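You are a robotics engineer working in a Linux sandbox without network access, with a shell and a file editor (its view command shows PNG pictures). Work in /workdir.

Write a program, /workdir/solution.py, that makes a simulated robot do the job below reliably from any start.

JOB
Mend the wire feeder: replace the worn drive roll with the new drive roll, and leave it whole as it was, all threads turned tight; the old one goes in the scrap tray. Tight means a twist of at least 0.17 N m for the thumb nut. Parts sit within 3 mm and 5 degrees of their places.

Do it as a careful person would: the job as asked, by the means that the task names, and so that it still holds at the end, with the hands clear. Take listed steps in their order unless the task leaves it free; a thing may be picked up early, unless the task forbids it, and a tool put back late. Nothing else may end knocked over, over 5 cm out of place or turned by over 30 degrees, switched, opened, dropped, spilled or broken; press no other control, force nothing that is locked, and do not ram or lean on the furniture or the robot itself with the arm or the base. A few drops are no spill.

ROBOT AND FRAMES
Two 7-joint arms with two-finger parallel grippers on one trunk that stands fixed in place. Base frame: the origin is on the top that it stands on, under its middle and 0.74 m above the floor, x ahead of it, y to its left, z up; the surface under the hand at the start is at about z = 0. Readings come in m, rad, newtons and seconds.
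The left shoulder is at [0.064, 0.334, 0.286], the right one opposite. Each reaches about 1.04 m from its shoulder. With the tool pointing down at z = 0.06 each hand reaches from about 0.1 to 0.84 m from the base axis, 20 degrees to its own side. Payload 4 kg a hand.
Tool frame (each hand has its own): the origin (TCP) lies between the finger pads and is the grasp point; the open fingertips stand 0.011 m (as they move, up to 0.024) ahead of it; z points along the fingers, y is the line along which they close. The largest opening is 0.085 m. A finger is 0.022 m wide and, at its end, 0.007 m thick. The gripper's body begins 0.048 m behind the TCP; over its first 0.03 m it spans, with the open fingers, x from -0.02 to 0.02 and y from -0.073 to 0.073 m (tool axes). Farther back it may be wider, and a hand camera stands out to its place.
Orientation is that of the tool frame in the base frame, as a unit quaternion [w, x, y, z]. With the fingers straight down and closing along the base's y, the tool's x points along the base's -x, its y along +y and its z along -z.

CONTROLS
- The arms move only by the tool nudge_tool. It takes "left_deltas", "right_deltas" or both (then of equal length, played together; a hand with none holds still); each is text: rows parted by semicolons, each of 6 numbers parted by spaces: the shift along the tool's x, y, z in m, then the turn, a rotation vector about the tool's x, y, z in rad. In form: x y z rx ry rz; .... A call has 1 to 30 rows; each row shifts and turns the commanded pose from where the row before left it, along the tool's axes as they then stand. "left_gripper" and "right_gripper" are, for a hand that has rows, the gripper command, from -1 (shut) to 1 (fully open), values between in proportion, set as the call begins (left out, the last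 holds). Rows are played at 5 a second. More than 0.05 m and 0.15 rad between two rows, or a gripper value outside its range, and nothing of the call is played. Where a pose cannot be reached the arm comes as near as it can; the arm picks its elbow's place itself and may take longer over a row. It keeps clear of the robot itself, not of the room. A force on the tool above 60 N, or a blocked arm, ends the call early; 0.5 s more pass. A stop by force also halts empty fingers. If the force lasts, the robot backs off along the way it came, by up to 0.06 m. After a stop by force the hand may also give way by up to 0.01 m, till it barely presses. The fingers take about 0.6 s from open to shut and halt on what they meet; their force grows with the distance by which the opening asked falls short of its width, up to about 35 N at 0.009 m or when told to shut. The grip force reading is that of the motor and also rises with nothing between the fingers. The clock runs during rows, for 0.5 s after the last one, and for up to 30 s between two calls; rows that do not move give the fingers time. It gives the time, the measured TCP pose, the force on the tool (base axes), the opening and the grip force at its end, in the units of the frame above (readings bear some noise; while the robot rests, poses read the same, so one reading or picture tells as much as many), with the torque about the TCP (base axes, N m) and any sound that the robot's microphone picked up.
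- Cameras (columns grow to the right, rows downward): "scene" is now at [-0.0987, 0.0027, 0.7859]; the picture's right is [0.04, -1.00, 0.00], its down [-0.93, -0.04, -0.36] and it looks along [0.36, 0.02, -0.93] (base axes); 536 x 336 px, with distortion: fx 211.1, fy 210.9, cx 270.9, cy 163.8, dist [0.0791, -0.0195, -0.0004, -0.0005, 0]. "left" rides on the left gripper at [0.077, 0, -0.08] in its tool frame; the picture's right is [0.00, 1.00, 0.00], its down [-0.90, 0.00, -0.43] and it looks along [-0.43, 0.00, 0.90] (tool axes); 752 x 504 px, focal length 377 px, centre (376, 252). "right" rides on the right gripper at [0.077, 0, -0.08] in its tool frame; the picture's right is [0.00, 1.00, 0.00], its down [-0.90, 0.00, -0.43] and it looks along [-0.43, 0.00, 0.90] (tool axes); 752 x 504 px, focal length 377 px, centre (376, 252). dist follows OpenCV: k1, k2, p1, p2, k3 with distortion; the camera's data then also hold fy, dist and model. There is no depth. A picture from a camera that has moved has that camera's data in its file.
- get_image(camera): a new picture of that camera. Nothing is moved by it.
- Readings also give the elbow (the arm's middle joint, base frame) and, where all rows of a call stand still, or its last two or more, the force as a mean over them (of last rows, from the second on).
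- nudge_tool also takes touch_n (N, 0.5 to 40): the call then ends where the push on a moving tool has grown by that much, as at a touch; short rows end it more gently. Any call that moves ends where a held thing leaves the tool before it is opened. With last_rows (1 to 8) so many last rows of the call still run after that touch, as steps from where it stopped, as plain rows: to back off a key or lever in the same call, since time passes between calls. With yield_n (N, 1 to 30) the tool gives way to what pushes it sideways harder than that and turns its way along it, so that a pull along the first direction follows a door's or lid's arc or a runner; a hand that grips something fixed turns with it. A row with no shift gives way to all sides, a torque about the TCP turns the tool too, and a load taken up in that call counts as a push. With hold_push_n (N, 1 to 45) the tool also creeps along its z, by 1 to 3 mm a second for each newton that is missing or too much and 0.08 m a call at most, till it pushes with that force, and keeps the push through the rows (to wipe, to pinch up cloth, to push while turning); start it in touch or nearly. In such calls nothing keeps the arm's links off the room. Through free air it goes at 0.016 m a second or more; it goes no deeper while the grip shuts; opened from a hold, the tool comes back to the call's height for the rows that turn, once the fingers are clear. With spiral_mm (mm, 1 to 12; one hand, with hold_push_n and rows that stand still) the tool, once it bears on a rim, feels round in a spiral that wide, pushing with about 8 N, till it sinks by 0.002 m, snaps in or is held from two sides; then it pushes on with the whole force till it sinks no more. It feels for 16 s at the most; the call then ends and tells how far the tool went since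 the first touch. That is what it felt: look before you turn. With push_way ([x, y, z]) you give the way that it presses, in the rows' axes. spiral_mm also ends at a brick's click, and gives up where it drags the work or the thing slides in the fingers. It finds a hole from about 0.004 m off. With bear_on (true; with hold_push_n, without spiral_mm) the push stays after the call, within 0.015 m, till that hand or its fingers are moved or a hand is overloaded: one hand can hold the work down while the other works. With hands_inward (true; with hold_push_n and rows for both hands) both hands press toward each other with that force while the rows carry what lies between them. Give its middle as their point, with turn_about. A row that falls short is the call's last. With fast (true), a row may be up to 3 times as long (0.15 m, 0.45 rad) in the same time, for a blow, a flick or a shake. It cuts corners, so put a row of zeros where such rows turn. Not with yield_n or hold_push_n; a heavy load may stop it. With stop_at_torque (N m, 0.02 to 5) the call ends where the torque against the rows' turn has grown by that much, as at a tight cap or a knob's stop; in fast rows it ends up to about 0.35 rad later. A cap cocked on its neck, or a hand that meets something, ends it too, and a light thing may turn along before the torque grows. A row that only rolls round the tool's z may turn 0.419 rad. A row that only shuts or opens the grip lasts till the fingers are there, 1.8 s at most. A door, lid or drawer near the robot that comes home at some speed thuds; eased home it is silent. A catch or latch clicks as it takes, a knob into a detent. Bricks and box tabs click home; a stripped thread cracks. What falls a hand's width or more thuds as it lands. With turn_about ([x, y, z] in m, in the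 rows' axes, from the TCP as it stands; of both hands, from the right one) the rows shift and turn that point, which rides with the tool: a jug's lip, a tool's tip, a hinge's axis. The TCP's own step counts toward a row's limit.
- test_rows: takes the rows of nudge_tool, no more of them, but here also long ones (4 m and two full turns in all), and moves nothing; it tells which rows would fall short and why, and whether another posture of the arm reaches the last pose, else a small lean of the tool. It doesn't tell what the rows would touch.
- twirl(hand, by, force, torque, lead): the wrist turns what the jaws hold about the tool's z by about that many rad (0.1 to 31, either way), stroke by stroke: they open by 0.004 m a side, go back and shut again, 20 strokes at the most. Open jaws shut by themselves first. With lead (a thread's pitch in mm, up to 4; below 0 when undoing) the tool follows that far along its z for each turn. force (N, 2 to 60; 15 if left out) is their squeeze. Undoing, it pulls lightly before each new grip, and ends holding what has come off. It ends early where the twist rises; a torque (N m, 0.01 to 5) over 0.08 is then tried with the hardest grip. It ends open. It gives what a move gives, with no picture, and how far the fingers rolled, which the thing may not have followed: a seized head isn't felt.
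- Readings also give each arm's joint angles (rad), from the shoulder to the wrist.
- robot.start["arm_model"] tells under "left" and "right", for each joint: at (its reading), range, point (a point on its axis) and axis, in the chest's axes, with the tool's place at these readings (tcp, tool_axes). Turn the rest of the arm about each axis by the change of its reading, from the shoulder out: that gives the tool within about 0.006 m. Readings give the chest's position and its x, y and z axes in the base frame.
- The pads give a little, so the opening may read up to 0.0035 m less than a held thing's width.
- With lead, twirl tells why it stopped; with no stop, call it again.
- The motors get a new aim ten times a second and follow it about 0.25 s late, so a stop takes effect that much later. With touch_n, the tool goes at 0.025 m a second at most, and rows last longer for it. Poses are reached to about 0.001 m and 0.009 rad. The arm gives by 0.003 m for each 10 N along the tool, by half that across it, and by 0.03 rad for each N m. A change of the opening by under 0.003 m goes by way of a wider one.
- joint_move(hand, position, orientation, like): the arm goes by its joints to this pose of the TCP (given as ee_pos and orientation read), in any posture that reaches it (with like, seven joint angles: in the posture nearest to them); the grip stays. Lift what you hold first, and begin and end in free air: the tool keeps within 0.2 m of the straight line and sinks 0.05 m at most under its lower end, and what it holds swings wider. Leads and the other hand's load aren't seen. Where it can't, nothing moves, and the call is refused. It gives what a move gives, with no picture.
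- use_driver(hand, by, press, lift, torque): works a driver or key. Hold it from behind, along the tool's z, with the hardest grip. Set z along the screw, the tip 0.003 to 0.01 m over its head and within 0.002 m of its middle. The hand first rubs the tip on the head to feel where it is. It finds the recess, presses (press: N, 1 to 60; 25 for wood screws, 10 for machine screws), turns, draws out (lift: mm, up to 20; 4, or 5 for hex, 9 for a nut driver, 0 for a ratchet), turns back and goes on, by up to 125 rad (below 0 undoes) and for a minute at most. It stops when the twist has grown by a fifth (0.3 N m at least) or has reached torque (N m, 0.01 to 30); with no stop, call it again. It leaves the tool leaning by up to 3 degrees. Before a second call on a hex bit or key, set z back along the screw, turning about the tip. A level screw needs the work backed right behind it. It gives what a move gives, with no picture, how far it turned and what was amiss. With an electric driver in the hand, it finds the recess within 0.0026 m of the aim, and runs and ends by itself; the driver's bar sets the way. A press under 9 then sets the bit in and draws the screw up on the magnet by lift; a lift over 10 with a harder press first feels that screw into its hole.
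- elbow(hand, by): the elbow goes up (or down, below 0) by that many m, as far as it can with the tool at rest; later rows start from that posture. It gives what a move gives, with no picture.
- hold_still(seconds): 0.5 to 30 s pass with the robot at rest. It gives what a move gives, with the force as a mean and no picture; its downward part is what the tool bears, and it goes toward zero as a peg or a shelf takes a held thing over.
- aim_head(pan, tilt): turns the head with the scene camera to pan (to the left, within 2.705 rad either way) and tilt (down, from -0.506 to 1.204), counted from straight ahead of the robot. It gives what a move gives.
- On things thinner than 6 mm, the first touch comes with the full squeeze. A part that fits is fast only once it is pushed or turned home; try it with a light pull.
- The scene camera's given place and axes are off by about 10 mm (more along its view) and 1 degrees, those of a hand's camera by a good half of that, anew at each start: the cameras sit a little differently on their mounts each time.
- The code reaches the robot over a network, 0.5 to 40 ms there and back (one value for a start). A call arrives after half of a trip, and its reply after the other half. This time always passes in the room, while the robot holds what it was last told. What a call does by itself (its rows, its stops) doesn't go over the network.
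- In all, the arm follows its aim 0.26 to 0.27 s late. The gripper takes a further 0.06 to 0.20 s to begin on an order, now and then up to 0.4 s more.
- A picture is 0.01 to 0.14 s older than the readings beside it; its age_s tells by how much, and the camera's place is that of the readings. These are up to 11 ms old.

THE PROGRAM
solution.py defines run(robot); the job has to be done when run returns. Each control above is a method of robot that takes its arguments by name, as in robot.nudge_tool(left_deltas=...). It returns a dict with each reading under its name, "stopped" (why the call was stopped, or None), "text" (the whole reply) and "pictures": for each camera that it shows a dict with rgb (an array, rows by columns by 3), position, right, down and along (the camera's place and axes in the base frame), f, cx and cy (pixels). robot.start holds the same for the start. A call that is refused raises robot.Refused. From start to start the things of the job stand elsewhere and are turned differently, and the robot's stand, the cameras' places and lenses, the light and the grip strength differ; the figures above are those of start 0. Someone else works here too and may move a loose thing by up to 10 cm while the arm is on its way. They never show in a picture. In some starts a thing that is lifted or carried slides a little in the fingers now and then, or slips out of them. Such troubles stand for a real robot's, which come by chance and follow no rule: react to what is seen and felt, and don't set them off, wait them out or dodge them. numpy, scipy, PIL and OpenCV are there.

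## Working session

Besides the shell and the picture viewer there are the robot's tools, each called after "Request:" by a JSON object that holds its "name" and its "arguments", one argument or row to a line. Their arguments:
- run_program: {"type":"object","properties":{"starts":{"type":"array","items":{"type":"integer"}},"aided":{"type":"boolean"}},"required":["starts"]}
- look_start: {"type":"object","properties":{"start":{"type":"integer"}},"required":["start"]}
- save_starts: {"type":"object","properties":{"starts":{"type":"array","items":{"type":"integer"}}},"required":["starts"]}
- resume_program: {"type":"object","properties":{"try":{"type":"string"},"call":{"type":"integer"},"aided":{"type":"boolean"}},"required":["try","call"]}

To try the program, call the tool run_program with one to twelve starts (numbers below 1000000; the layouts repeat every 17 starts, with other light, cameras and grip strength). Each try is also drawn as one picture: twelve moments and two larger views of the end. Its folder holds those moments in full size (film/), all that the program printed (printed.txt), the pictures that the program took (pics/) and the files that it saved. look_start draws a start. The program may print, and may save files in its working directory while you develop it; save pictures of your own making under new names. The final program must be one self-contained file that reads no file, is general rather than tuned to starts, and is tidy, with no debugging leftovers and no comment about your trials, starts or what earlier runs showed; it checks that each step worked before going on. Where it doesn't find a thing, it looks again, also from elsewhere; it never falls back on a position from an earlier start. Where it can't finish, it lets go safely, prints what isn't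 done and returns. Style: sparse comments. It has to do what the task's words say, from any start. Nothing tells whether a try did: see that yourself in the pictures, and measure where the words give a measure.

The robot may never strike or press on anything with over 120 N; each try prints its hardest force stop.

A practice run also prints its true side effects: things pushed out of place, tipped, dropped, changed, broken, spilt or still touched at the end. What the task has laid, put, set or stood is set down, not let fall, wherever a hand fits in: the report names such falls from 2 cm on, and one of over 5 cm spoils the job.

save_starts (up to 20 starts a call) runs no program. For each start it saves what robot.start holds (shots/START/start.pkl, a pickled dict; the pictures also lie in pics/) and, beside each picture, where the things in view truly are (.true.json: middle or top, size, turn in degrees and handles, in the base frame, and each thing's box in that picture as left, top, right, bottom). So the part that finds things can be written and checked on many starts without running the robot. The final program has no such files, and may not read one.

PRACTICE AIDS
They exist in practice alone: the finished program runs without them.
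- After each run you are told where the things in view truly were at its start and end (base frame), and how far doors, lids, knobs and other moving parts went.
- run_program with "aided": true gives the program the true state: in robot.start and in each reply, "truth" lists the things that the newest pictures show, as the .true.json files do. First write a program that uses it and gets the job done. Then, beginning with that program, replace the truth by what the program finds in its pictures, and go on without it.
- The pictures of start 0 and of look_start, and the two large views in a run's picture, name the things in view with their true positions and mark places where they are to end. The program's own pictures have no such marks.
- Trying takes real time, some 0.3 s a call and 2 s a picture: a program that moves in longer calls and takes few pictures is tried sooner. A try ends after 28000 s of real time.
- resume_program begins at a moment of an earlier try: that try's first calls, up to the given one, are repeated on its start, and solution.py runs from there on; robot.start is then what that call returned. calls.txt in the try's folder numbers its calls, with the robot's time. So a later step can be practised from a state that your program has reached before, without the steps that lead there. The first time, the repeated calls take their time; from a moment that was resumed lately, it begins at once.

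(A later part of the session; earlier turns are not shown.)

```bash
cd /workdir && ls && wc -l src/*.py && cat build.sh && python3 rep.py 018 2>&1 | head -150
```

```text
__pycache__
build.sh
calls.log
col.py
cond.py
dev.py
drops.txt
dump.py
e.py
lg.sh
lib0.py
m1.log
m2.log
mkres.py
mock.py
mont.py
pics
pk.py
rep.py
runs
shots
sm.py
solution.py
src
src_015
start0
sub.py
t1.py
t2.py
t_cal.py
t_crop.py
t_dim.py
t_f.py
t_fit.py
t_lay.py
t_m2.py
t_map.py
t_mast.py
t_nut.py
t_ov.py
t_plan.py
t_scene.py
tri.py
  222 src/a_geometry.py
   94 src/b_models.py
  347 src/c_vision.py
  276 src/d_arm.py
   94 src/e_bench.py
  211 src/f_eyes.py
  238 src/g_hands.py
  360 src/h_job.py
   68 src/z_debug.py
 1910 total
#!/bin/sh
cd /workdir
if [ "$1" = final ]; then cat src/[a-y]_*.py | python3 -c "import sys;sys.stdout.write(sys.stdin.read().rstrip()+'\n')" > solution.py; else cat src/[a-y]_*.py src/z_debug.py > solution.py; fi
python3 -m py_compile solution.py && wc -l solution.py
018_start1 cal [<-4.9 8.6 -3.0 y-0.3 t0.3> <261.7 -91.1 0.0 y135.0 t0.0> 0.711] 25 find; 
  [32 set_aside first] 91 207 park !! Slipped('dropped on purpose'); 91 find; 
  [190 set_aside bridge] 203 441 park !! Slipped('dropped on purpose'); 203 find; 
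  [212 set_aside collar] 225 473 park !! Slipped('dropped on purpose'); 225 find; 241 examine F; 
  [263 fit new] 266 hold [<0.0 0.0 21.5 y99.7 t165.0> 0.04 0.054] 274 check_hold F <-0.2 0.1 21.2 y99.8 t166.0>; 274 take F; 279 570 park !! Slipped('dropped on purpose'); 279 find; 287 hold [<0.0 0.0 21.5 y-70.6 t165.0> 0.04 0.054] 288 blue40=0 288 stayed F; 288 find; 296 hold [<0.0 0.0 21.5 y129.0 t165.0> 0.04 0.054] 303 check_hold F <-0.3 0.6 22.3 y129.3 t164.8>; 303 take F; 313 620 park !! Stuck('the arm keeps falling short of its aim'); Stopped: the arm keeps falling short of its aim. Not done: fit the new roll; fit the collar; fit the bridge; fit the second thumb nut; fit the first thumb nut.; real 650 cpu 65 sim 631;
     305 610.8 nudge deltas=24 p[308.6 250.7 64.2] F[-1.1, -1.2, 0.1] M-0.07 w38.6 stopped in row 15 (left hand): the arm was blocked (hand on something outsi
     307 612.3 nudge deltas=13 p[288.5 265.4 73.6] F[-0.4, 0.4, -1.8] M0.06 w38.6 stopped in row 6 (left hand): the arm was blocked (hand on something outsid
     309 613.6 nudge deltas=8 p[293.2 284.3 78.4] F[-13.0, -3.8, -10.7] M0.02 w38.6 stopped in row 4 (left hand): the arm was blocked (hand on something outsid
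     311 617.1 nudge deltas=30 p[299.1 284.4 79.9] F[-3.7, -1.5, 2.5] M-0.19 w38.6 stopped in row 15 (left hand): the force on the tool passed its limit at 63
     313 619.5 nudge deltas=16 p[290.2 289.3 60.9] F[0.0, -0.4, -0.3] M-0.01 w38.5 stopped in row 10 (left hand): the arm was blocked (hand on something outsi
    refused tests 0 elbows 7
018_start10 cal [<5.1 1.8 1.8 y0.6 t0.2> <261.0 -162.1 0.0 y-44.9 t0.0> 0.856] 21 find; 
  [28 set_aside first] 87 brass25=0.572 
  [87 set_aside second] 141 339 park !! Slipped('dropped on purpose'); 141 find; 
  [150 set_aside bridge] 164 382 park !! Slipped('dropped on purpose'); 164 find; 
  [187 scrap worn] 206 find; 222 examine F; 241 find; 
  [264 fit new] 273 blue40=0.683 273 blue40=0.688 
  [300 fit bridge] 302 hold [<25.0 0.0 20.1 y180.0 t165.0> 0.026 0.04] 309 check_hold F <24.9 0.1 19.0 y180.0 t164.9>; 309 take F; 317 hold [<0.0 0.0 22.7 y180.0 t165.0> 0.026 0.04] 324 check_hold F <-0.4 -0.4 22.5 y179.9 t164.9>; 324 take F; 332 hold [<0.0 0.0 22.7 y180.0 t165.0> 0.026 0.04] 339 check_hold F <-1.0 -0.3 22.4 y-180.0 t165.2>; 339 take F; 347 hold [<0.0 0.0 22.7 y180.0 t165.0> 0.026 0.04] 355 check_hold F <-1.3 -0.3 22.6 y180.0 t164.6>; 355 take F; 363 hold [<0.0 0.0 22.7 y180.0 t165.0> 0.026 0.04] 370 check_hold F <0.3 -0.1 22.5 y179.8 t164.9>; 370 take F; 378 hold [<0.0 0.0 22.7 y180.0 t165.0> 0.026 0.04] 385 check_hold F <-0.0 -0.2 23.3 y-179.6 t165.0>; 385 take F; 393 hold [<0.0 0.0 22.7 y180.0 t165.0> 0.026 0.04] 400 check_hold F <1.1 -0.4 21.9 y-179.9 t164.9>; 400 take F; 408 hold [<0.0 0.0 22.7 y180.0 t165.0> 0.026 0.04] 415 check_hold F <-0.3 -0.3 23.4 y-179.8 t165.2>; 415 take F; 423 hold [<0.0 0.0 22.7 y180.0 t165.0> 0.026 0.04] 430 check_hold F <-0.2 -0.4 23.5 y179.9 t164.9>; 430 take F; 438 hold [<0.0 0.0 22.7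 y180.0 t165.0> 0.026 0.04] 445 check_hold F <-1.0 -0.4 23.3 y-180.0 t165.2>; 445 take F; 453 hold [<0.0 0.0 22.7 y180.0 t165.0> 0.026 0.04] 460 check_hold F <0.1 -0.6 24.4 y180.0 t165.1>; 460 take F; 468 hold [<0.0 0.0 22.7 y180.0 t165.0> 0.026 0.04] 475 check_hold F <0.8 -0.3 22.8 y179.9 t165.2>; 475 take F; 483 hold [<0.0 0.0 22.7 y180.0 t165.0> 0.026 0.04] 490 check_hold F <-0.0 -0.3 22.2 y179.9 t165.1>; 490 take F; 498 hold [<0.0 0.0 22.7 y180.0 t165.0> 0.026 0.04] 505 check_hold F <0.7 -0.2 23.6 y179.8 t165.0>; 505 take F; Stopped: the bridge did not get to its place. Not done: fit the bridge; fit the second thumb nut; fit the first thumb nut.; real 980 cpu 108 sim 881;
     140 338.1 nudge deltas=2 gripper=-0.28 p[ 203.3 -136.4 125.7] F[0.0, 0.1, -1.1] M0.02 w30.4 | heard: thud
     202 450.6 nudge deltas=2 gripper=0.0659 p[ 401.6 -298.1 143.2] F[0.6, -0.9, 0.1] M0.0 w44.9 | heard: thud
    refused tests 0 elbows 6
018_start12 cal [<-1.8 3.1 2.1 y-0.4 t0.5> <402.2 232.8 0.0 y-135.0 t0.0> 0.857] 21 find; 
  [28 set_aside first] 74 brass25=0.676 74 brass25=0.653 79 185 park !! Slipped('dropped on purpose'); 79 find; 
  [145 set_aside bridge] 157 369 park !! Slipped('dropped on purpose'); 157 find; 
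  [180 scrap worn] 199 find; 
  [239 fit collar] 252 519 insert collar !! Slipped('dropped on purpose'); 252 find; 
  [298 fit second] M 0.14 0.18 0.27 0.06 0.33 0.19 0.18 0.11 0.31 
  [372 fit first] 384 brass25=0.608 384 brass25=0.708 384 check_hold F <-7.6 0.2 21.9 y-30.3 t176.1>; 384 insert F; M 0.2 0.25 0.39 The feeder is mended.; real 923 cpu 59 sim 929;
     294 587.5 nudge deltas=3 hold_push_n=8 spiral_mm=4 p[404.5 234.1 91.8] F[-0.35, 1.42, 5.49] M-0.03 w25.9 stopped in row 3 (left hand): it sank and bears again, or is held from two
    refused tests 0 elbows 2
018_start14 cal [<5.6 4.6 5.7 y0.1 t0.7> <219.3 -199.6 0.0 y-90.0 t0.0> 0.835] 20 find; 
  [145 set_aside bridge] 157 355 park !! Slipped('dropped on purpose'); 157 find; 
  [166 set_aside collar] 178 390 park !! Slipped('dropped on purpose'); 178 find; 
  [184 scrap worn] 202 find; 216 hold [<0.0 0.0 21.5 y-90.0 t165.0> 0.04 0.054] 223 check_hold F <0.3 0.6 20.5 y-89.7 t165.4>; 223 take F; 
  [268 fit collar] 281 563 insert collar !! Slipped('dropped on purpose'); 281 find; 
  [305 fit bridge] 314 check_hold F <45.0 0.7 22.1 y179.8 t179.9>; 314 take F; 
  [338 fit second] 341 brass25=0.569 341 stayed F; 341 find; M 0.18 0.15 0.29 0.34 
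  [416 fit first] M 0.16 0.26 0.32 The feeder is mended.; real 1038 cpu 70 sim 969;
     156 353.4 nudge deltas=2 gripper=-0.245 p[412.8 191.7 140.9] F[0.1, 0.4, 0.4] M0.0 w32.2 | heard: thud
     177 388.4 nudge deltas=2 gripper=-0.346 p[240.7 78.1 110.3] F[0.6, -0.3, -0.3] M-0.02 w27.5 | heard: thud
     280 562.0 nudge deltas=2 gripper=-0.346 p[ 240.2 -127. 140.7] F[0.1, -1.1, 0.4] M0.01 w27.5 | heard: thud
    refused tests 0 elbows 1
018_start16 cal [<-4.7 1.2 -5.7 y-0.5 t1.2> <260.9 -163.0 0.0 y-44.9 t0.0> 0.879] 20 find; 
  [27 set_aside first] 90 192 park !! Slipped('dropped on purpose'); 90 find; 
  [149 set_aside bridge] 161 359 park !! Slipped('dropped on purpose'); 161 find; 172 hold [<0.0 0.0 20.1 y180.0 t165.0> 0.026 0.04] 179 check_hold F <-0.2 0.4 20.2 y-179.9 t164.4>; 179 take F; 
  [219 fit new] 233 476 insert new roll !! Slipped('dropped on purpose'); 233 find; 
  [274 fit bridge] 276 hold [<0.0 0.0 22.7 y180.0 t165.0> 0.026 0.04] 283 check_hold F <-0.6 -0.1 23.5 y179.9 t164.8>; 283 take F; 286 552 park !! Slipped('dropped on purpose'); 286 find; 297 hold [<0.0 0.0 22.7 y180.0 t165.0> 0.026 0.04] 304 check_hold F <-1.1 -0.3 23.0 y179.9 t164.7>; 304 take F; 313 hold [<0.0 0.0 22.7 y180.0 t165.0> 0.026 0.04] 320 check_hold F <-0.4 -0.1 24.2 y180.0 t164.9>; 320 take F; 328 hold [<0.0 0.0 22.7 y180.0 t165.0> 0.026 0.04] 335 check_hold F <-0.3 0.2 22.6 y179.8 t165.0>; 335 take F; 343 hold [<0.0 0.0 22.7 y180.0 t165.0> 0.026 0.04] 351 check_hold F <-0.2 -0.0 23.7 y-180.0 t165.0>; 351 take F; 359 hold [<0.0 0.0 22.7 y180.0 t165.0> 0.026 0.04] 366 check_hold F <-0.8 -0.1 23.1 y179.9 t164.5>; 366 take F; 374 hold [<0.0 0.0 22.7 y180.0 t165.0> 0.026 0.04] 381 check_hold F <-0.1 0.2 23.1 y179.9 t165.0>; 381 take F; 389 hold [<0.0 0.0 22.7 y180.0 t165.0> 0.026 0.04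] 396 check_hold F <0.7 -0.4 22.4 y179.8 t164.8>; 396 take F; 404 hold [<0.0 0.0 22.7 y180.0 t165.0> 0.026 0.04] 412 check_hold F <0.6 0.1 23.0 y180.0 t164.7>; 412 take F; 420 hold [<0.0 0.0 22.7 y180.0 t165.0> 0.026 0.04] 427 check_hold F <0.9 -0.1 24.1 y-179.7 t164.3>; 427 take F; 436 hold [<0.0 0.0 22.7 y180.0 t165.0> 0.026 0.04] 444 check_hold F <-1.2 -0.1 23.5 y179.9 t165.0>; 444 take F; 452 hold [<0.0 0.0 22.7 y180.0 t165.0> 0.026 0.04] 459 check_hold F <0.1 0.0 22.8 y-180.0 t165.4>; 459 take F; 467 hold [<0.0 0.0 22.7 y180.0 t165.0> 0.026 0.04] 474 check_hold F <0.3 -0.3 23.2 y-179.9 t164.5>; 474 take F; 482 hold [<0.0 0.0 22.7 y180.0 t165.0> 0.026 0.04] 489 check_hold F <-0.4 -0.3 23.2 y179.9 t164.8>; 489 take F; Stopped: the bridge did not get to its place. Not done: fit the bridge; fit the second thumb nut; fit the first thumb nut.; real 872 cpu 87 sim 816;
     232 474.6 nudge deltas=2 gripper=0.0518 p[ 92.3 -147.5 141.5] F[0.2, -0.3, -0.2] M0.01 w45.3 | heard: thud
    refused tests 0 elbows 5
018_start2 cal [<2.8 3.4 -6.4 y-0.4 t0.4> <226.7 -127.9 0.0 y-45.0 t0.0> 0.815] 20 find; 
  [164 scrap worn] 183 find; 206 rust40=0.605 
  [206 fit new] 219 467 insert new roll !! Slipped('dropped on purpose'); 219 find; 237 489 insert new roll !! Slipped('dropped on purpose'); 237 find; 
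  [263 fit collar] 280 brass22=0.693 
  [297 fit second] 310 598 insert second thumb nut !! Slipped('dropped on purpose'); 310 find; 323 brass25=0.676 326 find; 341 find; 355 brass25=0.683 358 check_hold F <-0.3 1.5 21.6 y43.8 t150.5>; 358 take F; 368 brass25=0.677 368 stayed F; 368 find; 377 hold None 384 find; 393 hold None 399 find; 408 hold None 415 find; 424 hold None 431 find; 452 check_hold F <-0.2 -0.2 19.5 y-120.2 t179.3>; 452 take F; 464 brass25=0.665 467 check_hold F <-0.3 0.1 16.7 y-110.0 t174.8>; 467 take F; 479 brass25=0.579 479 stayed F; 480 find; 499 check_hold F <-4.8 0.1 22.9 y-16.5 t53.5>; 499 take F; 505 find; 518 hold [<0.0 0.0 15.3 y-90.0 t90.0> 0.0247 0.0387] 525 check_hold F <0.5 0.3 14.4 y-87.5 t93.2>; 525 take F; 531 brass25=0.567 534 brass25=0.575 534 stayed F; 534 find; 545 hold [<0.0 0.0 15.3 y-35.2 t145.0> 0.0247 0.0387] 552 check_hold F <-0.6 0.2 15.8 y-35.8 t144.0>; 552 take F; 570 check_hold F <0.3 0.9 15.3 y-40.1 t174.3>; 570 insert F; M 0.19 0.3 0.31 
  [645 fit first] M 0.13 0.29 0.28 0.37 The feeder is mended.; real 1615 cpu 164 sim 1361;
     179 409.3 nudge deltas=2 gripper=0.0729 p[ 320.4 -228.9 146. ] F[0.7, 0.7, 0.6] M-0.02 w45.9 | heard: thud
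     259 527.1 nudge deltas=3 hold_push_n=8 spiral_mm=4 p[ 225.8 -127.3 66.4] F[1.94, 0.94, 6.3] M0.0 w40.1 stopped in row 3 (left hand): it sank and bears again, or is held from two
    refused tests 0 elbows 8
018_start32 cal [<-2.1 7.7 -12.5 y0.1 t0.7> <262.1 -92.6 0.0 y-45.0 t0.0> 0.825] 25 find; 
  [94 set_aside second] 148 360 park !! Slipped('dropped on purpose'); 148 find; 
  [189 set_aside collar] 201 450 park !! Slipped('dropped on purpose'); 201 find; 
  [225 fit new] 227 hold [<0.0 0.0 21.5 y-70.6 t165.0> 0.04 0.054] 234 check_hold F <-1.8 0.0 22.7 y-70.8 t165.4>; 234 take F; 
  [260 fit collar] 274 565 insert collar !! Slipped('dropped on purpose'); 274 find; 283 brass22=0 283 stayed F; 283 find; 302 596 insert collar !! Slipped('dropped on purpose'); 302 find; 313 hold [<5.0 0.0 22.8 y-74.0 t110.0> 0.0216 0.0356] 320 check_hold F <5.5 0.0 23.8 y-74.1 t109.9>; 320 take F; 
  [367 fit second] 403 tighten F; 420 tighten F; 439 tighten F; 456 tighten F; 473 tighten F; 490 tighten F; 509 tighten F; 527 tighten F; 544 tighten F; 562 tighten F; 581 tighten F; 598 tighten F; M 0.11 0.31 0.39 
  [612 fit first] 651 tighten F; 669 tighten F; 687 tighten F; 705 tighten F; 721 tighten F; 737 tighten F; 754 tighten F; 770 tighten F; 788 tighten F; 807 tighten F; 824 tighten F; 840 tighten F; M 0.47 0.34 The feeder is mended.; real 1554 cpu 69 sim 1388;
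     273 562.6 nudge deltas=2 gripper=-0.36 p[ 262.4 -195.9 124.2] F[-0.2, 0.4, -0.3] M-0.01 w27.2 | heard: thud
     385 727.2 nudge deltas=27 stop_at_torque=0.12 p[221.9 -54.2 109.5] F[-0.8, 1.4, -3.7] M-0.03 w24.7 stopped in row 21 (left hand): the arm was blocked (upper arm on something | left hand out of reach, approached as far as
     391 740.1 nudge deltas=20 stop_at_torque=0.12 p[222.2 -53.5 102.8] F[-5.1, -0.1, 0.2] M0.01 w24.0 | left hand out of reach, approached as far as the arm can: row 16 (row 16: joint 6, 7 at its end (1 is at the shoulder); 
     398 748.2 nudge deltas=1 p[222.8 -53.1 102.8] F[-1.3, -4.5, -0.4] M0.02 w25.1 | left hand out of reach, approached as far as the arm can: row 1 (row 1: joint 6, 7 at its end (1 is at the shoulder); short by 0.001 m and 0
     399 748.9 nudge deltas=1 p[222.8 -53.1 102.8] F[1.6, -4.8, 0.0] M0.01 w25.1 | left hand out of reach, approached as far as the arm can: row 1 (row 1: joint 6, 7 at its end (1 is at the shoulder); short by 0.001 m and 0.1
     400 749.7 nudge deltas=1 p[222.8 -53. 102.8] F[0.1, -5.5, -0.6] M0.02 w25.1 | left hand out of reach, approached as far as the arm can: row 1 (row 1: joint 6, 7 at its end (1 is at the shoulder); short by 0.001 m and 0.1
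     401 750.4 nudge deltas=1 p[222.8 -53. 102.8] F[3.8, -7.4, -0.3] M0.03 w25.1 | left hand out of reach, approached as far as the arm can: row 1 (row 1: joint 6, 7 at its end (1 is at the shoulder); short by 0.001 m and 0.1
     402 751.2 nudge deltas=1 p[222.7 -53. 102.7] F[4.8, -8.9, 0.2] M0.03 w25.1 | left hand out of reach, approached as far as the arm can: row 1 (row 1: joint 6, 7 at its end (1 is at the shoulder); short by 0.001 m and 0.10
     403 751.9 nudge deltas=1 p[222.7 -53. 102.7] F[8.1, -11.2, -0.1] M-0.03 w25.1 | left hand out of reach, approached as far as the arm can: row 1 (row 1: joint 6, 7 at its end (1 is at the shoulder); short by 0.001 m and 0
     408 764.4 nudge deltas=20 stop_at_torque=0.12 p[222.4 -53.5 102.6] F[-1.2, -2.7, -1.0] M0.02 w24.4 | left hand out of reach, approached as far as the arm can: row 16 (row 16: joint 6, 7 at its end (1 is at the shoulder);
     415 771.8 nudge deltas=1 p[222.9 -52.9 102.7] F[3.9, -3.4, -0.1] M0.04 w24.6 | left hand out of reach, approached as far as the arm can: row 1 (row 1: joint 6, 7 at its end (1 is at the shoulder); short by 0.001 m and 0.
     416 772.5 nudge deltas=1 p[222.8 -52.9 102.7] F[6.6, -5.2, 0.0] M0.02 w24.6 | left hand out of reach, approached as far as the arm can: row 1 (row 1: joint 6, 7 at its end (1 is at the shoulder); short by 0.001 m and 0.1
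     417 773.3 nudge deltas=1 p[222.8 -52.9 102.7] F[9.3, -7.7, -0.4] M0.01 w24.6 | left hand out of reach, approached as far as the arm can: row 1 (row 1: joint 6, 7 at its end (1 is at the shoulder); short by 0.001 m and 0.
< truncated lines 137-142 >
...ort by 0.001 m and 0.10
     436 799.2 nudge deltas=1 p[222.1 -53.7 102.9] F[4.8, -3.8, -0.1] M0.0 w24.4 | left hand out of reach, approached as far as the arm can: row 1 (row 1: joint 6, 7 at its end (1 is at the shoulder); short by 0.0 m and 0.105
     437 800.0 nudge deltas=1 p[222.1 -53.7 102.9] F[7.1, -5.6, -0.3] M-0.03 w24.4 | left hand out of reach, approached as far as the arm can: row 1 (row 1: joint 6, 7 at its end (1 is at the shoulder); short by 0.001 m and 0
     438 800.8 nudge deltas=1 p[222.1 -53.7 102.9] F[8.0, -7.3, 0.0] M0.02 w24.4 | left hand out of reach, approached as far as the arm can: row 1 (row 1: joint 6, 7 at its end (1 is at the shoulder); short by 0.001 m and 0.1
     439 801.5 nudge deltas=1 p[221.9 -53.7 102.9] F[11.3, -8.9, -0.2] M0.02 w24.4 | left hand out of reach, approached as far as the arm can: row 1 (row 1: joint 6, 7 at its end (1 is at the shoulder); short by 0.001 m and 0
     444 813.9 nudge deltas=20 stop_at_torque=0.12 p[222.7 -52.9 102.7] F[-0.4, -0.4, 0.0] M-0.02 w24.8 | left hand out of reach, approached as far as the arm can: row 16 (row 16: joint 6, 7 at its end (1 is at the shoulder);
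     451 821.3 nudge deltas=1 p[222.4 -53.3 103.1] F[3.1, -4.3, -0.5] M0.02 w23.9 | left hand out of reach, approached as far as the arm can: row 1 (row 1: joint 6, 7 at its end (1 is at the shoulder); short by 0.001 m and 0.
     452 822.1 nudge deltas=1 p[222.4 -53.3 103.1] F[3.9, -6.2, 1.2] M-0.03 w23.9 | left hand out of reach, approached as far as the arm can: row 1 (row 1: joint 6, 7 at its end (1 is at the shoulder); short by 0.001 m and 0.
     453 822.8 nudge deltas=1 p[222.4 -53.2 103.1] F[5.3, -7.2, 0.9] M-0.03 w23.9 | left hand out of reach, approached as far as the arm can: row 1 (row 1: joint 6, 7 at its end (1 is at the shoulder); short by 0.001 m and 0.
     454 823.6 nudge deltas=1 p[222.4 -53.2 103.1] F[8.4, -10.1, -0.2] M0.0 w23.9 | left hand out of reach, approached as far as the arm can: row 1 (row 1: joint 6, 7 at its end (1 is at the shoulder); short by 0.001 m and 0.
     455 824.3 nudge deltas=1 p[222.4 -53.2 103.1] F[8.6, -10.5, 0.1] M0.03 w23.9 | left hand out of reach, approached as far as the arm can: row 1 (row 1: joint 6, 7 at its end (1 is at the shoulder); short by 0.001 m and 0.
     456 825.1 nudge deltas=1 p[222.3 -53.2 103. ] F[9.6, -11.9, -0.1] M-0.02 w23.9 | left hand out of reach, approached as far as the arm can: row 1 (row 1: joint 6, 7 at its end (1 is at the shoulder); short by 0.001 m and 
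     461 837.6 nudge deltas=20 stop_at_torque=0.12 p[222.8 -52.8 102.6] F[1.7, -1.7, 0.4] M-0.01 w24.1 | left hand out of reach, approached as far as the arm can: row 16 (row 16: joint 6, 7 at its end (1 is at the shoulder); 
     468 845.2 nudge deltas=1 p[222.3 -53.4 102.9] F[2.4, -1.3, -0.1] M0.02 w24.5 | left hand out of reach, approached as far as the arm can: row 1 (row 1: joint 6, 7 at its end (1 is at the shoulder); short by 0.001 m and 0.
     469 846.0 nudge deltas=1 p[222.3 -53.4 102.9] F[4.7, -3.9, 0.7] M-0.04 w24.5 | left hand out of reach, approached as far as the arm can: row 1 (row 1: joint 6, 7 at its end (1 is at the shoulder); short by 0.0 m and 0.10
     470 846.7 nudge deltas=1 p[222.1 -53.4 102.9] F[7.1, -5.5, -0.7] M-0.03 w24.5 | left hand out of reach, approached as far as the arm can: row 1 (row 1: joint 6, 7 at its end (1 is at the shoulder); short by 0.001 m and 0
     471 847.5 nudge deltas=1 p[222.1 -53.4 102.9] F[9.9, -6.8, -0.7] M0.0 w24.5 | left hand out of reach, approached as far as the arm can: row 1 (row 1: joint 6, 7 at its end (1 is at the shoulder); short by 0.001 m and 0.1
     472 848.2 nudge deltas=1 p[222.1 -53.4 102.8] F[9.2, -7.1, 0.3] M0.0 w24.5 | left hand out of reach, approached as far as the arm can: row 1 (row 1: joint 6, 7 at its end (1 is at the shoulder); short by 0.001 m and 0.10
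     473 849.0 nudge deltas=1 p[222.1 -53.4 102.8] F[11.4, -7.8, -0.5] M0.01 w24.5 | left hand out of reach, approached as far as the arm can: row 1 (row 1: joint 6, 7 at its end (1 is at the shoulder); short by 0.001 m and 0
     478 861.4 nudge deltas=20 stop_at_torque=0.12 p[223.2 -52.7 102.5] F[2.4, 1.4, 0.5] M0.01 w24.8 | left hand out of reach, approached as far as the arm can: row 16 (row 16: joint 6, 7 at its end (1 is at the shoulder); sh
     485 868.9 nudge deltas=1 p[221.7 -54. 102.8] F[3.9, -7.0, -0.7] M0.05 w24.5 | left hand out of reach, approached as far as the arm can: row 1 (row 1: joint 6, 7 at its end (1 is at the shoulder); short by 0.001 m and 0.1
     486 869.6 nudge deltas=1 p[221.7 -54. 102.8] F[5.0, -8.6, 0.1] M0.0 w24.5 | left hand out of reach, approached as far as the arm can: row 1 (row 1: joint 6, 7 at its end (1 is at the shoulder); short by 0.001 m and 0.105
     487 870.4 nudge deltas=1 p[221.7 -54. 102.8] F[5.7, -9.1, -0.6] M0.02 w24.5 | left hand out of reach, approached as far as the arm can: row 1 (row 1: joint 6, 7 at its end (1 is at the shoulder); short by 0.001 m and 0.1
     488 871.1 nudge deltas=1 p[221.6 -53.9 102.8] F[8.2, -11.4, -0.3] M-0.02 w24.5 | left hand out of reach, approached as far as the arm can: row 1 (row 1: joint 6, 7 at its end (1 is at the shoulder); short by 0.001 m and 
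     489 871.9 nudge deltas=1 p[221.6 -53.9 102.8] F[10.1, -12.5, 0.5] M0.0 w24.5 | left hand out of reach, approached as far as the arm can: row 1 (row 1: joint 6, 7 at its end (1 is at the shoulder); short by 0.001 m and 0.
     490 872.6 nudge deltas=1 p[221.5 -53.9 102.7] F[12.9, -14.2, -1.0] M-0.04 w24.5 | left hand out of reach, approached as far as the arm can: row 1 (row 1: joint 6, 7 at its end (1 is at the shoulder); short by 0.001 m and
     495 885.2 nudge deltas=20 stop_at_torque=0.12 p[222.4 -53.2 102.5] F[6.0, -5.4, 0.6] M0.0 w24.7 | left hand out of reach, approached as far as the arm can: row 16 (row 16: joint 6, 7 at its end (1 is at the shoulder); sh
     504 895.6 nudge deltas=1 p[222.6 -53.2 102.3] F[4.6, -4.0, 0.4] M0.02 w24.2 | left hand out of reach, approached as far as the arm can: row 1 (row 1: joint 6, 7 at its end (1 is at the shoulder); short by 0.001 m and 0.1
     505 896.3 nudge deltas=1 p[222.6 -53.2 102.3] F[4.3, -4.0, 0.0] M0.05 w24.2 | left hand out of reach, approached as far as the arm can: row 1 (row 1: joint 6, 7 at its end (1 is at the shoulder); short by 0.001 m and 0.1
     506 897.1 nudge deltas=1 p[222.6 -53.2 102.3] F[6.5, -5.2, 1.2] M0.01 w24.2 | left hand out of reach, approached as far as the arm can: row 1 (row 1: joint 6, 7 at its end (1 is at the shoulder); short by 0.001 m and 0.1
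     507 897.8 nudge deltas=1 p[222.5 -53.2 102.3] F[8.1, -8.2, 0.2] M0.03 w24.2 | left hand out of reach, approached as far as the arm can: row 1 (row 1: joint 6, 7 at its end (1 is at the shoulder); short by 0.001 m and 0.1
     508 898.6 nudge deltas=1 p[222.5 -53.2 102.3] F[11.1, -9.0, 0.1] M0.04 w24.2 | left hand out of reach, approached as far as the arm can: row 1 (row 1: joint 6, 7 at its end (1 is at the shoulder); short by 0.001 m and 0.
     509 899.4 nudge deltas=1 p[222.5 -53.2 102.3] F[12.1, -9.5, 0.4] M0.03 w24.2 | left hand out of reach, approached as far as the arm can: row 1 (row 1: joint 6, 7 at its end (1 is at the shoulder); short by 0.001 m and 0.
     515 913.4 nudge deltas=20 stop_at_torque=0.12 p[222.4 -53.3 102.7] F[1.4, -2.2, 0.3] M0.01 w24.6 | left hand out of reach, approached as far as the arm can: row 16 (row 16: joint 6, 7 at its end (1 is at the shoulder); s
     522 921.0 nudge deltas=1 p[222.7 -53.2 103.2] F[3.9, -6.6, 0.3] M0.01 w24.4 | left hand out of reach, approached as far as the arm can: row 1 (row 1: joint 6, 7 at its end (1 is at the shoulder); short by 0.001 m and 0.1
     523 921.7 nudge deltas=1 p[222.7 -53.2 103.2] F[5.9, -9.6, -0.5] M0.06 w24.4 | left hand out of reach, approached as far as the arm can: row 1 (row 1: joint 6, 7 at its end (1 is at the shoulder); short by 0.001 m and 0.
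     524 922.5 nudge deltas=1 p[222.7 -53.2 103.2] F[6.6, -9.1, 0.1] M-0.01 w24.4 | left hand out of reach, approached as far as the arm can: row 1 (row 1: joint 6, 7 at its end (1 is at the shoulder); short by 0.001 m and 0.
     525 923.2 nudge deltas=1 p[222.6 -53.2 103.2] F[8.0, -11.0, -0.6] M0.0 w24.4 | left hand out of reach, approached as far as the arm can: row 1 (row 1: joint 6, 7 at its end (1 is at the shoulder); short by 0.001 m and 0.
     526 924.0 nudge deltas=1 p[222.6 -53.2 103.1] F[9.7, -12.4, -0.2] M0.04 w24.4 | left hand out of reach, approached as far as the arm can: row 1 (row 1: joint 6, 7 at its end (1 is at the shoulder); short by 0.001 m and 0
     527 924.7 nudge deltas=1 p[222.5 -53.1 103.1] F[11.8, -13.2, -0.4] M0.03 w24.4 | left hand out of reach, approached as far as the arm can: row 1 (row 1: joint 6, 7 at its end (1 is at the shoulder); short by 0.001 m and 
     532 937.3 nudge deltas=20 stop_at_torque=0.12 p[223. -52.8 102.5] F[0.0, 3.4, 0.0] M0.0 w24.9 | left hand out of reach, approached as far as the arm can: row 16 (row 16: joint 6, 7 at its end (1 is at the shoulder); shor
     539 945.5 nudge deltas=1 p[222.1 -53.7 102.1] F[4.6, -4.3, -2.7] M0.03 w23.7 | left hand out of reach, approached as far as the arm can: row 1 (row 1: joint 6, 7 at its end (1 is at the shoulder); short by 0.002 m and 0.
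     540 946.3 nudge deltas=1 p[222.1 -53.7 102.1] F[5.3, -8.0, -4.1] M-0.04 w23.7 | left hand out of reach, approached as far as the arm can: row 1 (row 1: joint 6, 7 at its end (1 is at the shoulder); short by 0.0 m and 0.1
     541 947.0 nudge deltas=1 p[222.1 -53.7 102.1] F[6.1, -9.2, -3.1] M0.04 w23.7 | left hand out of reach, approached as far as the arm can: row 1 (row 1: joint 6, 7 at its end (1 is at the shoulder); short by 0.001 m and 0.
     542 947.8 nudge deltas=1 p[222. -53.6 102.2] F[8.1, -9.3, -3.1] M-0.02 w23.7 | left hand out of reach, approached as far as the arm can: row 1 (row 1: joint 6, 7 at its end (1 is at the shoulder); short by 0.001 m and 0.
     543 948.5 nudge deltas=1 p[222. -53.6 102.2] F[11.9, -11.9, -4.5] M0.01 w23.7 | left hand out of reach, approached as far as the arm can: row 1 (row 1: joint 6, 7 at its end (1 is at the shoulder); short by 0.001 m and 0
     544 949.3 nudge deltas=1 p[222. -53.6 102.2] F[12.6, -13.3, -5.6] M0.0 w23.7 | left hand out of reach, approached as far as the arm can: row 1 (row 1: joint 6, 7 at its end (1 is at the shoulder); short by 0.001 m and 0.
     550 963.8 nudge deltas=20 stop_at_torque=0.12 p[222.9 -52.7 102.9] F[-1.3, 0.2, 2.5] M-0.02 w24.3 | left hand out of reach, approached as far as the arm can: row 16 (row 16: joint 6, 7 at its end (1 is at the shoulder); 
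     557 971.0 nudge deltas=1 p[222. -54. 102.] F[1.7, -2.0, 0.2] M0.0 w25.0 | left hand out of reach, approached as far as the arm can: row 1 (row 1: joint 6, 7 at its end (1 is at the shoulder); short by 0.001 m and 0.105 r
     558 971.8 nudge deltas=1 p[221.9 -53.9 101.9] F[4.6, -4.5, 0.4] M0.05 w25.0 | left hand out of reach, approached as far as the arm can: row 1 (row 1: joint 6, 7 at its end (1 is at the shoulder); short by 0.001 m and 0.1
     559 972.5 nudge deltas=1 p[221.9 -53.9 101.9] F[6.3, -4.4, -0.7] M0.02 w25.0 | left hand out of reach, approached as far as the arm can: row 1 (row 1: joint 6, 7 at its end (1 is at the shoulder); short by 0.001 m and 0.
     560 973.3 nudge deltas=1 p[221.9 -53.9 101.9] F[6.3, -5.5, -0.7] M0.01 w25.0 | left hand out of reach, approached as far as the arm can: row 1 (row 1: joint 6, 7 at its end (1 is at the shoulder); short by 0.001 m and 0.
     561 974.0 nudge deltas=1 p[221.8 -53.9 101.9] F[7.3, -6.9, -1.2] M0.06 w25.0 | left hand out of reach, approached as far as the arm can: row 1 (row 1: joint 6, 7 at its end (1 is at the shoulder); short by 0.001 m and 0.
     562 974.8 nudge deltas=1 p[221.8 -53.9 101.9] F[9.7, -11.4, -0.2] M-0.01 w25.0 | left hand out of reach, approached as far as the arm can: row 1 (row 1: joint 6, 7 at its end (1 is at the shoulder); short by 0.001 m and 
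     567 987.1 nudge deltas=20 stop_at_torque=0.12 p[222.5 -53.4 103.3] F[-1.1, -0.6, 4.3] M0.02 w24.8 | left hand out of reach, approached as far as the arm can: row 16 (row 16: joint 6, 7 at its end (1 is at the shoulder); 
     576 997.3 nudge deltas=1 p[222.9 -53.3 102.1] F[2.6, -1.2, -0.2] M0.02 w24.0 | left hand out of reach, approached as far as the arm can: row 1 (row 1: joint 6, 7 at its end (1 is at the shoulder); short by 0.001 m and 0.
     577 998.0 nudge deltas=1 p[222.9 -53.2 102.1] F[4.2, -3.0, -0.2] M0.02 w24.0 | left hand out of reach, approached as far as the arm can: row 1 (row 1: joint 6, 7 at its end (1 is at the shoulder); short by 0.001 m and 0.
     578 998.8 nudge deltas=1 p[222.8 -53.1 102.1] F[6.2, -5.8, -0.3] M-0.03 w24.0 | left hand out of reach, approached as far as the arm can: row 1 (row 1: joint 6, 7 at its end (1 is at the shoulder); short by 0.001 m and 0
     579 999.5 nudge deltas=1 p[222.8 -53.1 102.1] F[6.6, -4.9, 0.6] M-0.01 w24.0 | left hand out of reach, approached as far as the arm can: row 1 (row 1: joint 6, 7 at its end (1 is at the shoulder); short by 0.001 m and 0.
     580 1000.3 nudge deltas=1 p[222.8 -53.1 102.1] F[8.4, -7.3, 0.4] M0.0 w24.0 | left hand out of reach, approached as far as the arm can: row 1 (row 1: joint 6, 7 at its end (1 is at the shoulder); short by 0.001 m and 0.1
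     581 1001.1 nudge deltas=1 p[222.7 -53.1 102.1] F[10.8, -8.5, -0.4] M-0.01 w24.0 | left hand out of reach, approached as far as the arm can: row 1 (row 1: joint 6, 7 at its end (1 is at the shoulder); short by 0.001 m and
     586 1014.0 nudge deltas=20 stop_at_torque=0.12 p[223.4 -52.3 102.2] F[1.8, 2.5, 0.2] M-0.02 w25.1 | left hand out of reach, approached as far as the arm can: row 16 (row 16: joint 6, 7 at its end (1 is at the shoulder); 
     593 1021.8 nudge deltas=1 p[221.7 -54.2 102.8] F[2.0, -1.3, -0.5] M-0.01 w24.3 | left hand out of reach, approached as far as the arm can: row 1 (row 1: joint 6, 7 at its end (1 is at the shoulder); short by 0.001 m and 
     594 1022.6 nudge deltas=1 p[221.7 -54.2 102.8] F[2.7, -1.5, -0.2] M0.03 w24.3 | left hand out of reach, approached as far as the arm can: row 1 (row 1: joint 6, 7 at its end (1 is at the shoulder); short by 0.001 m and 0
     595 1023.3 nudge deltas=1 p[221.6 -54.2 102.8] F[3.8, -4.1, 0.1] M-0.03 w24.3 | left hand out of reach, approached as far as the arm can: row 1 (row 1: joint 6, 7 at its end (1 is at the shoulder); short by 0.001 m and 0
     596 1024.1 nudge deltas=1 p[221.5 -54.2 102.7] F[6.5, -4.9, -0.5] M-0.02 w24.3 | left hand out of reach, approached as far as the arm can: row 1 (row 1: joint 6, 7 at its end (1 is at the shoulder); short by 0.001 m and 
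     597 1024.8 nudge deltas=1 p[221.5 -54.2 102.7] F[8.6, -6.9, 0.4] M-0.03 w24.3 | left hand out of reach, approached as far as the arm can: row 1 (row 1: joint 6, 7 at its end (1 is at the shoulder); short by 0.001 m and 0
```

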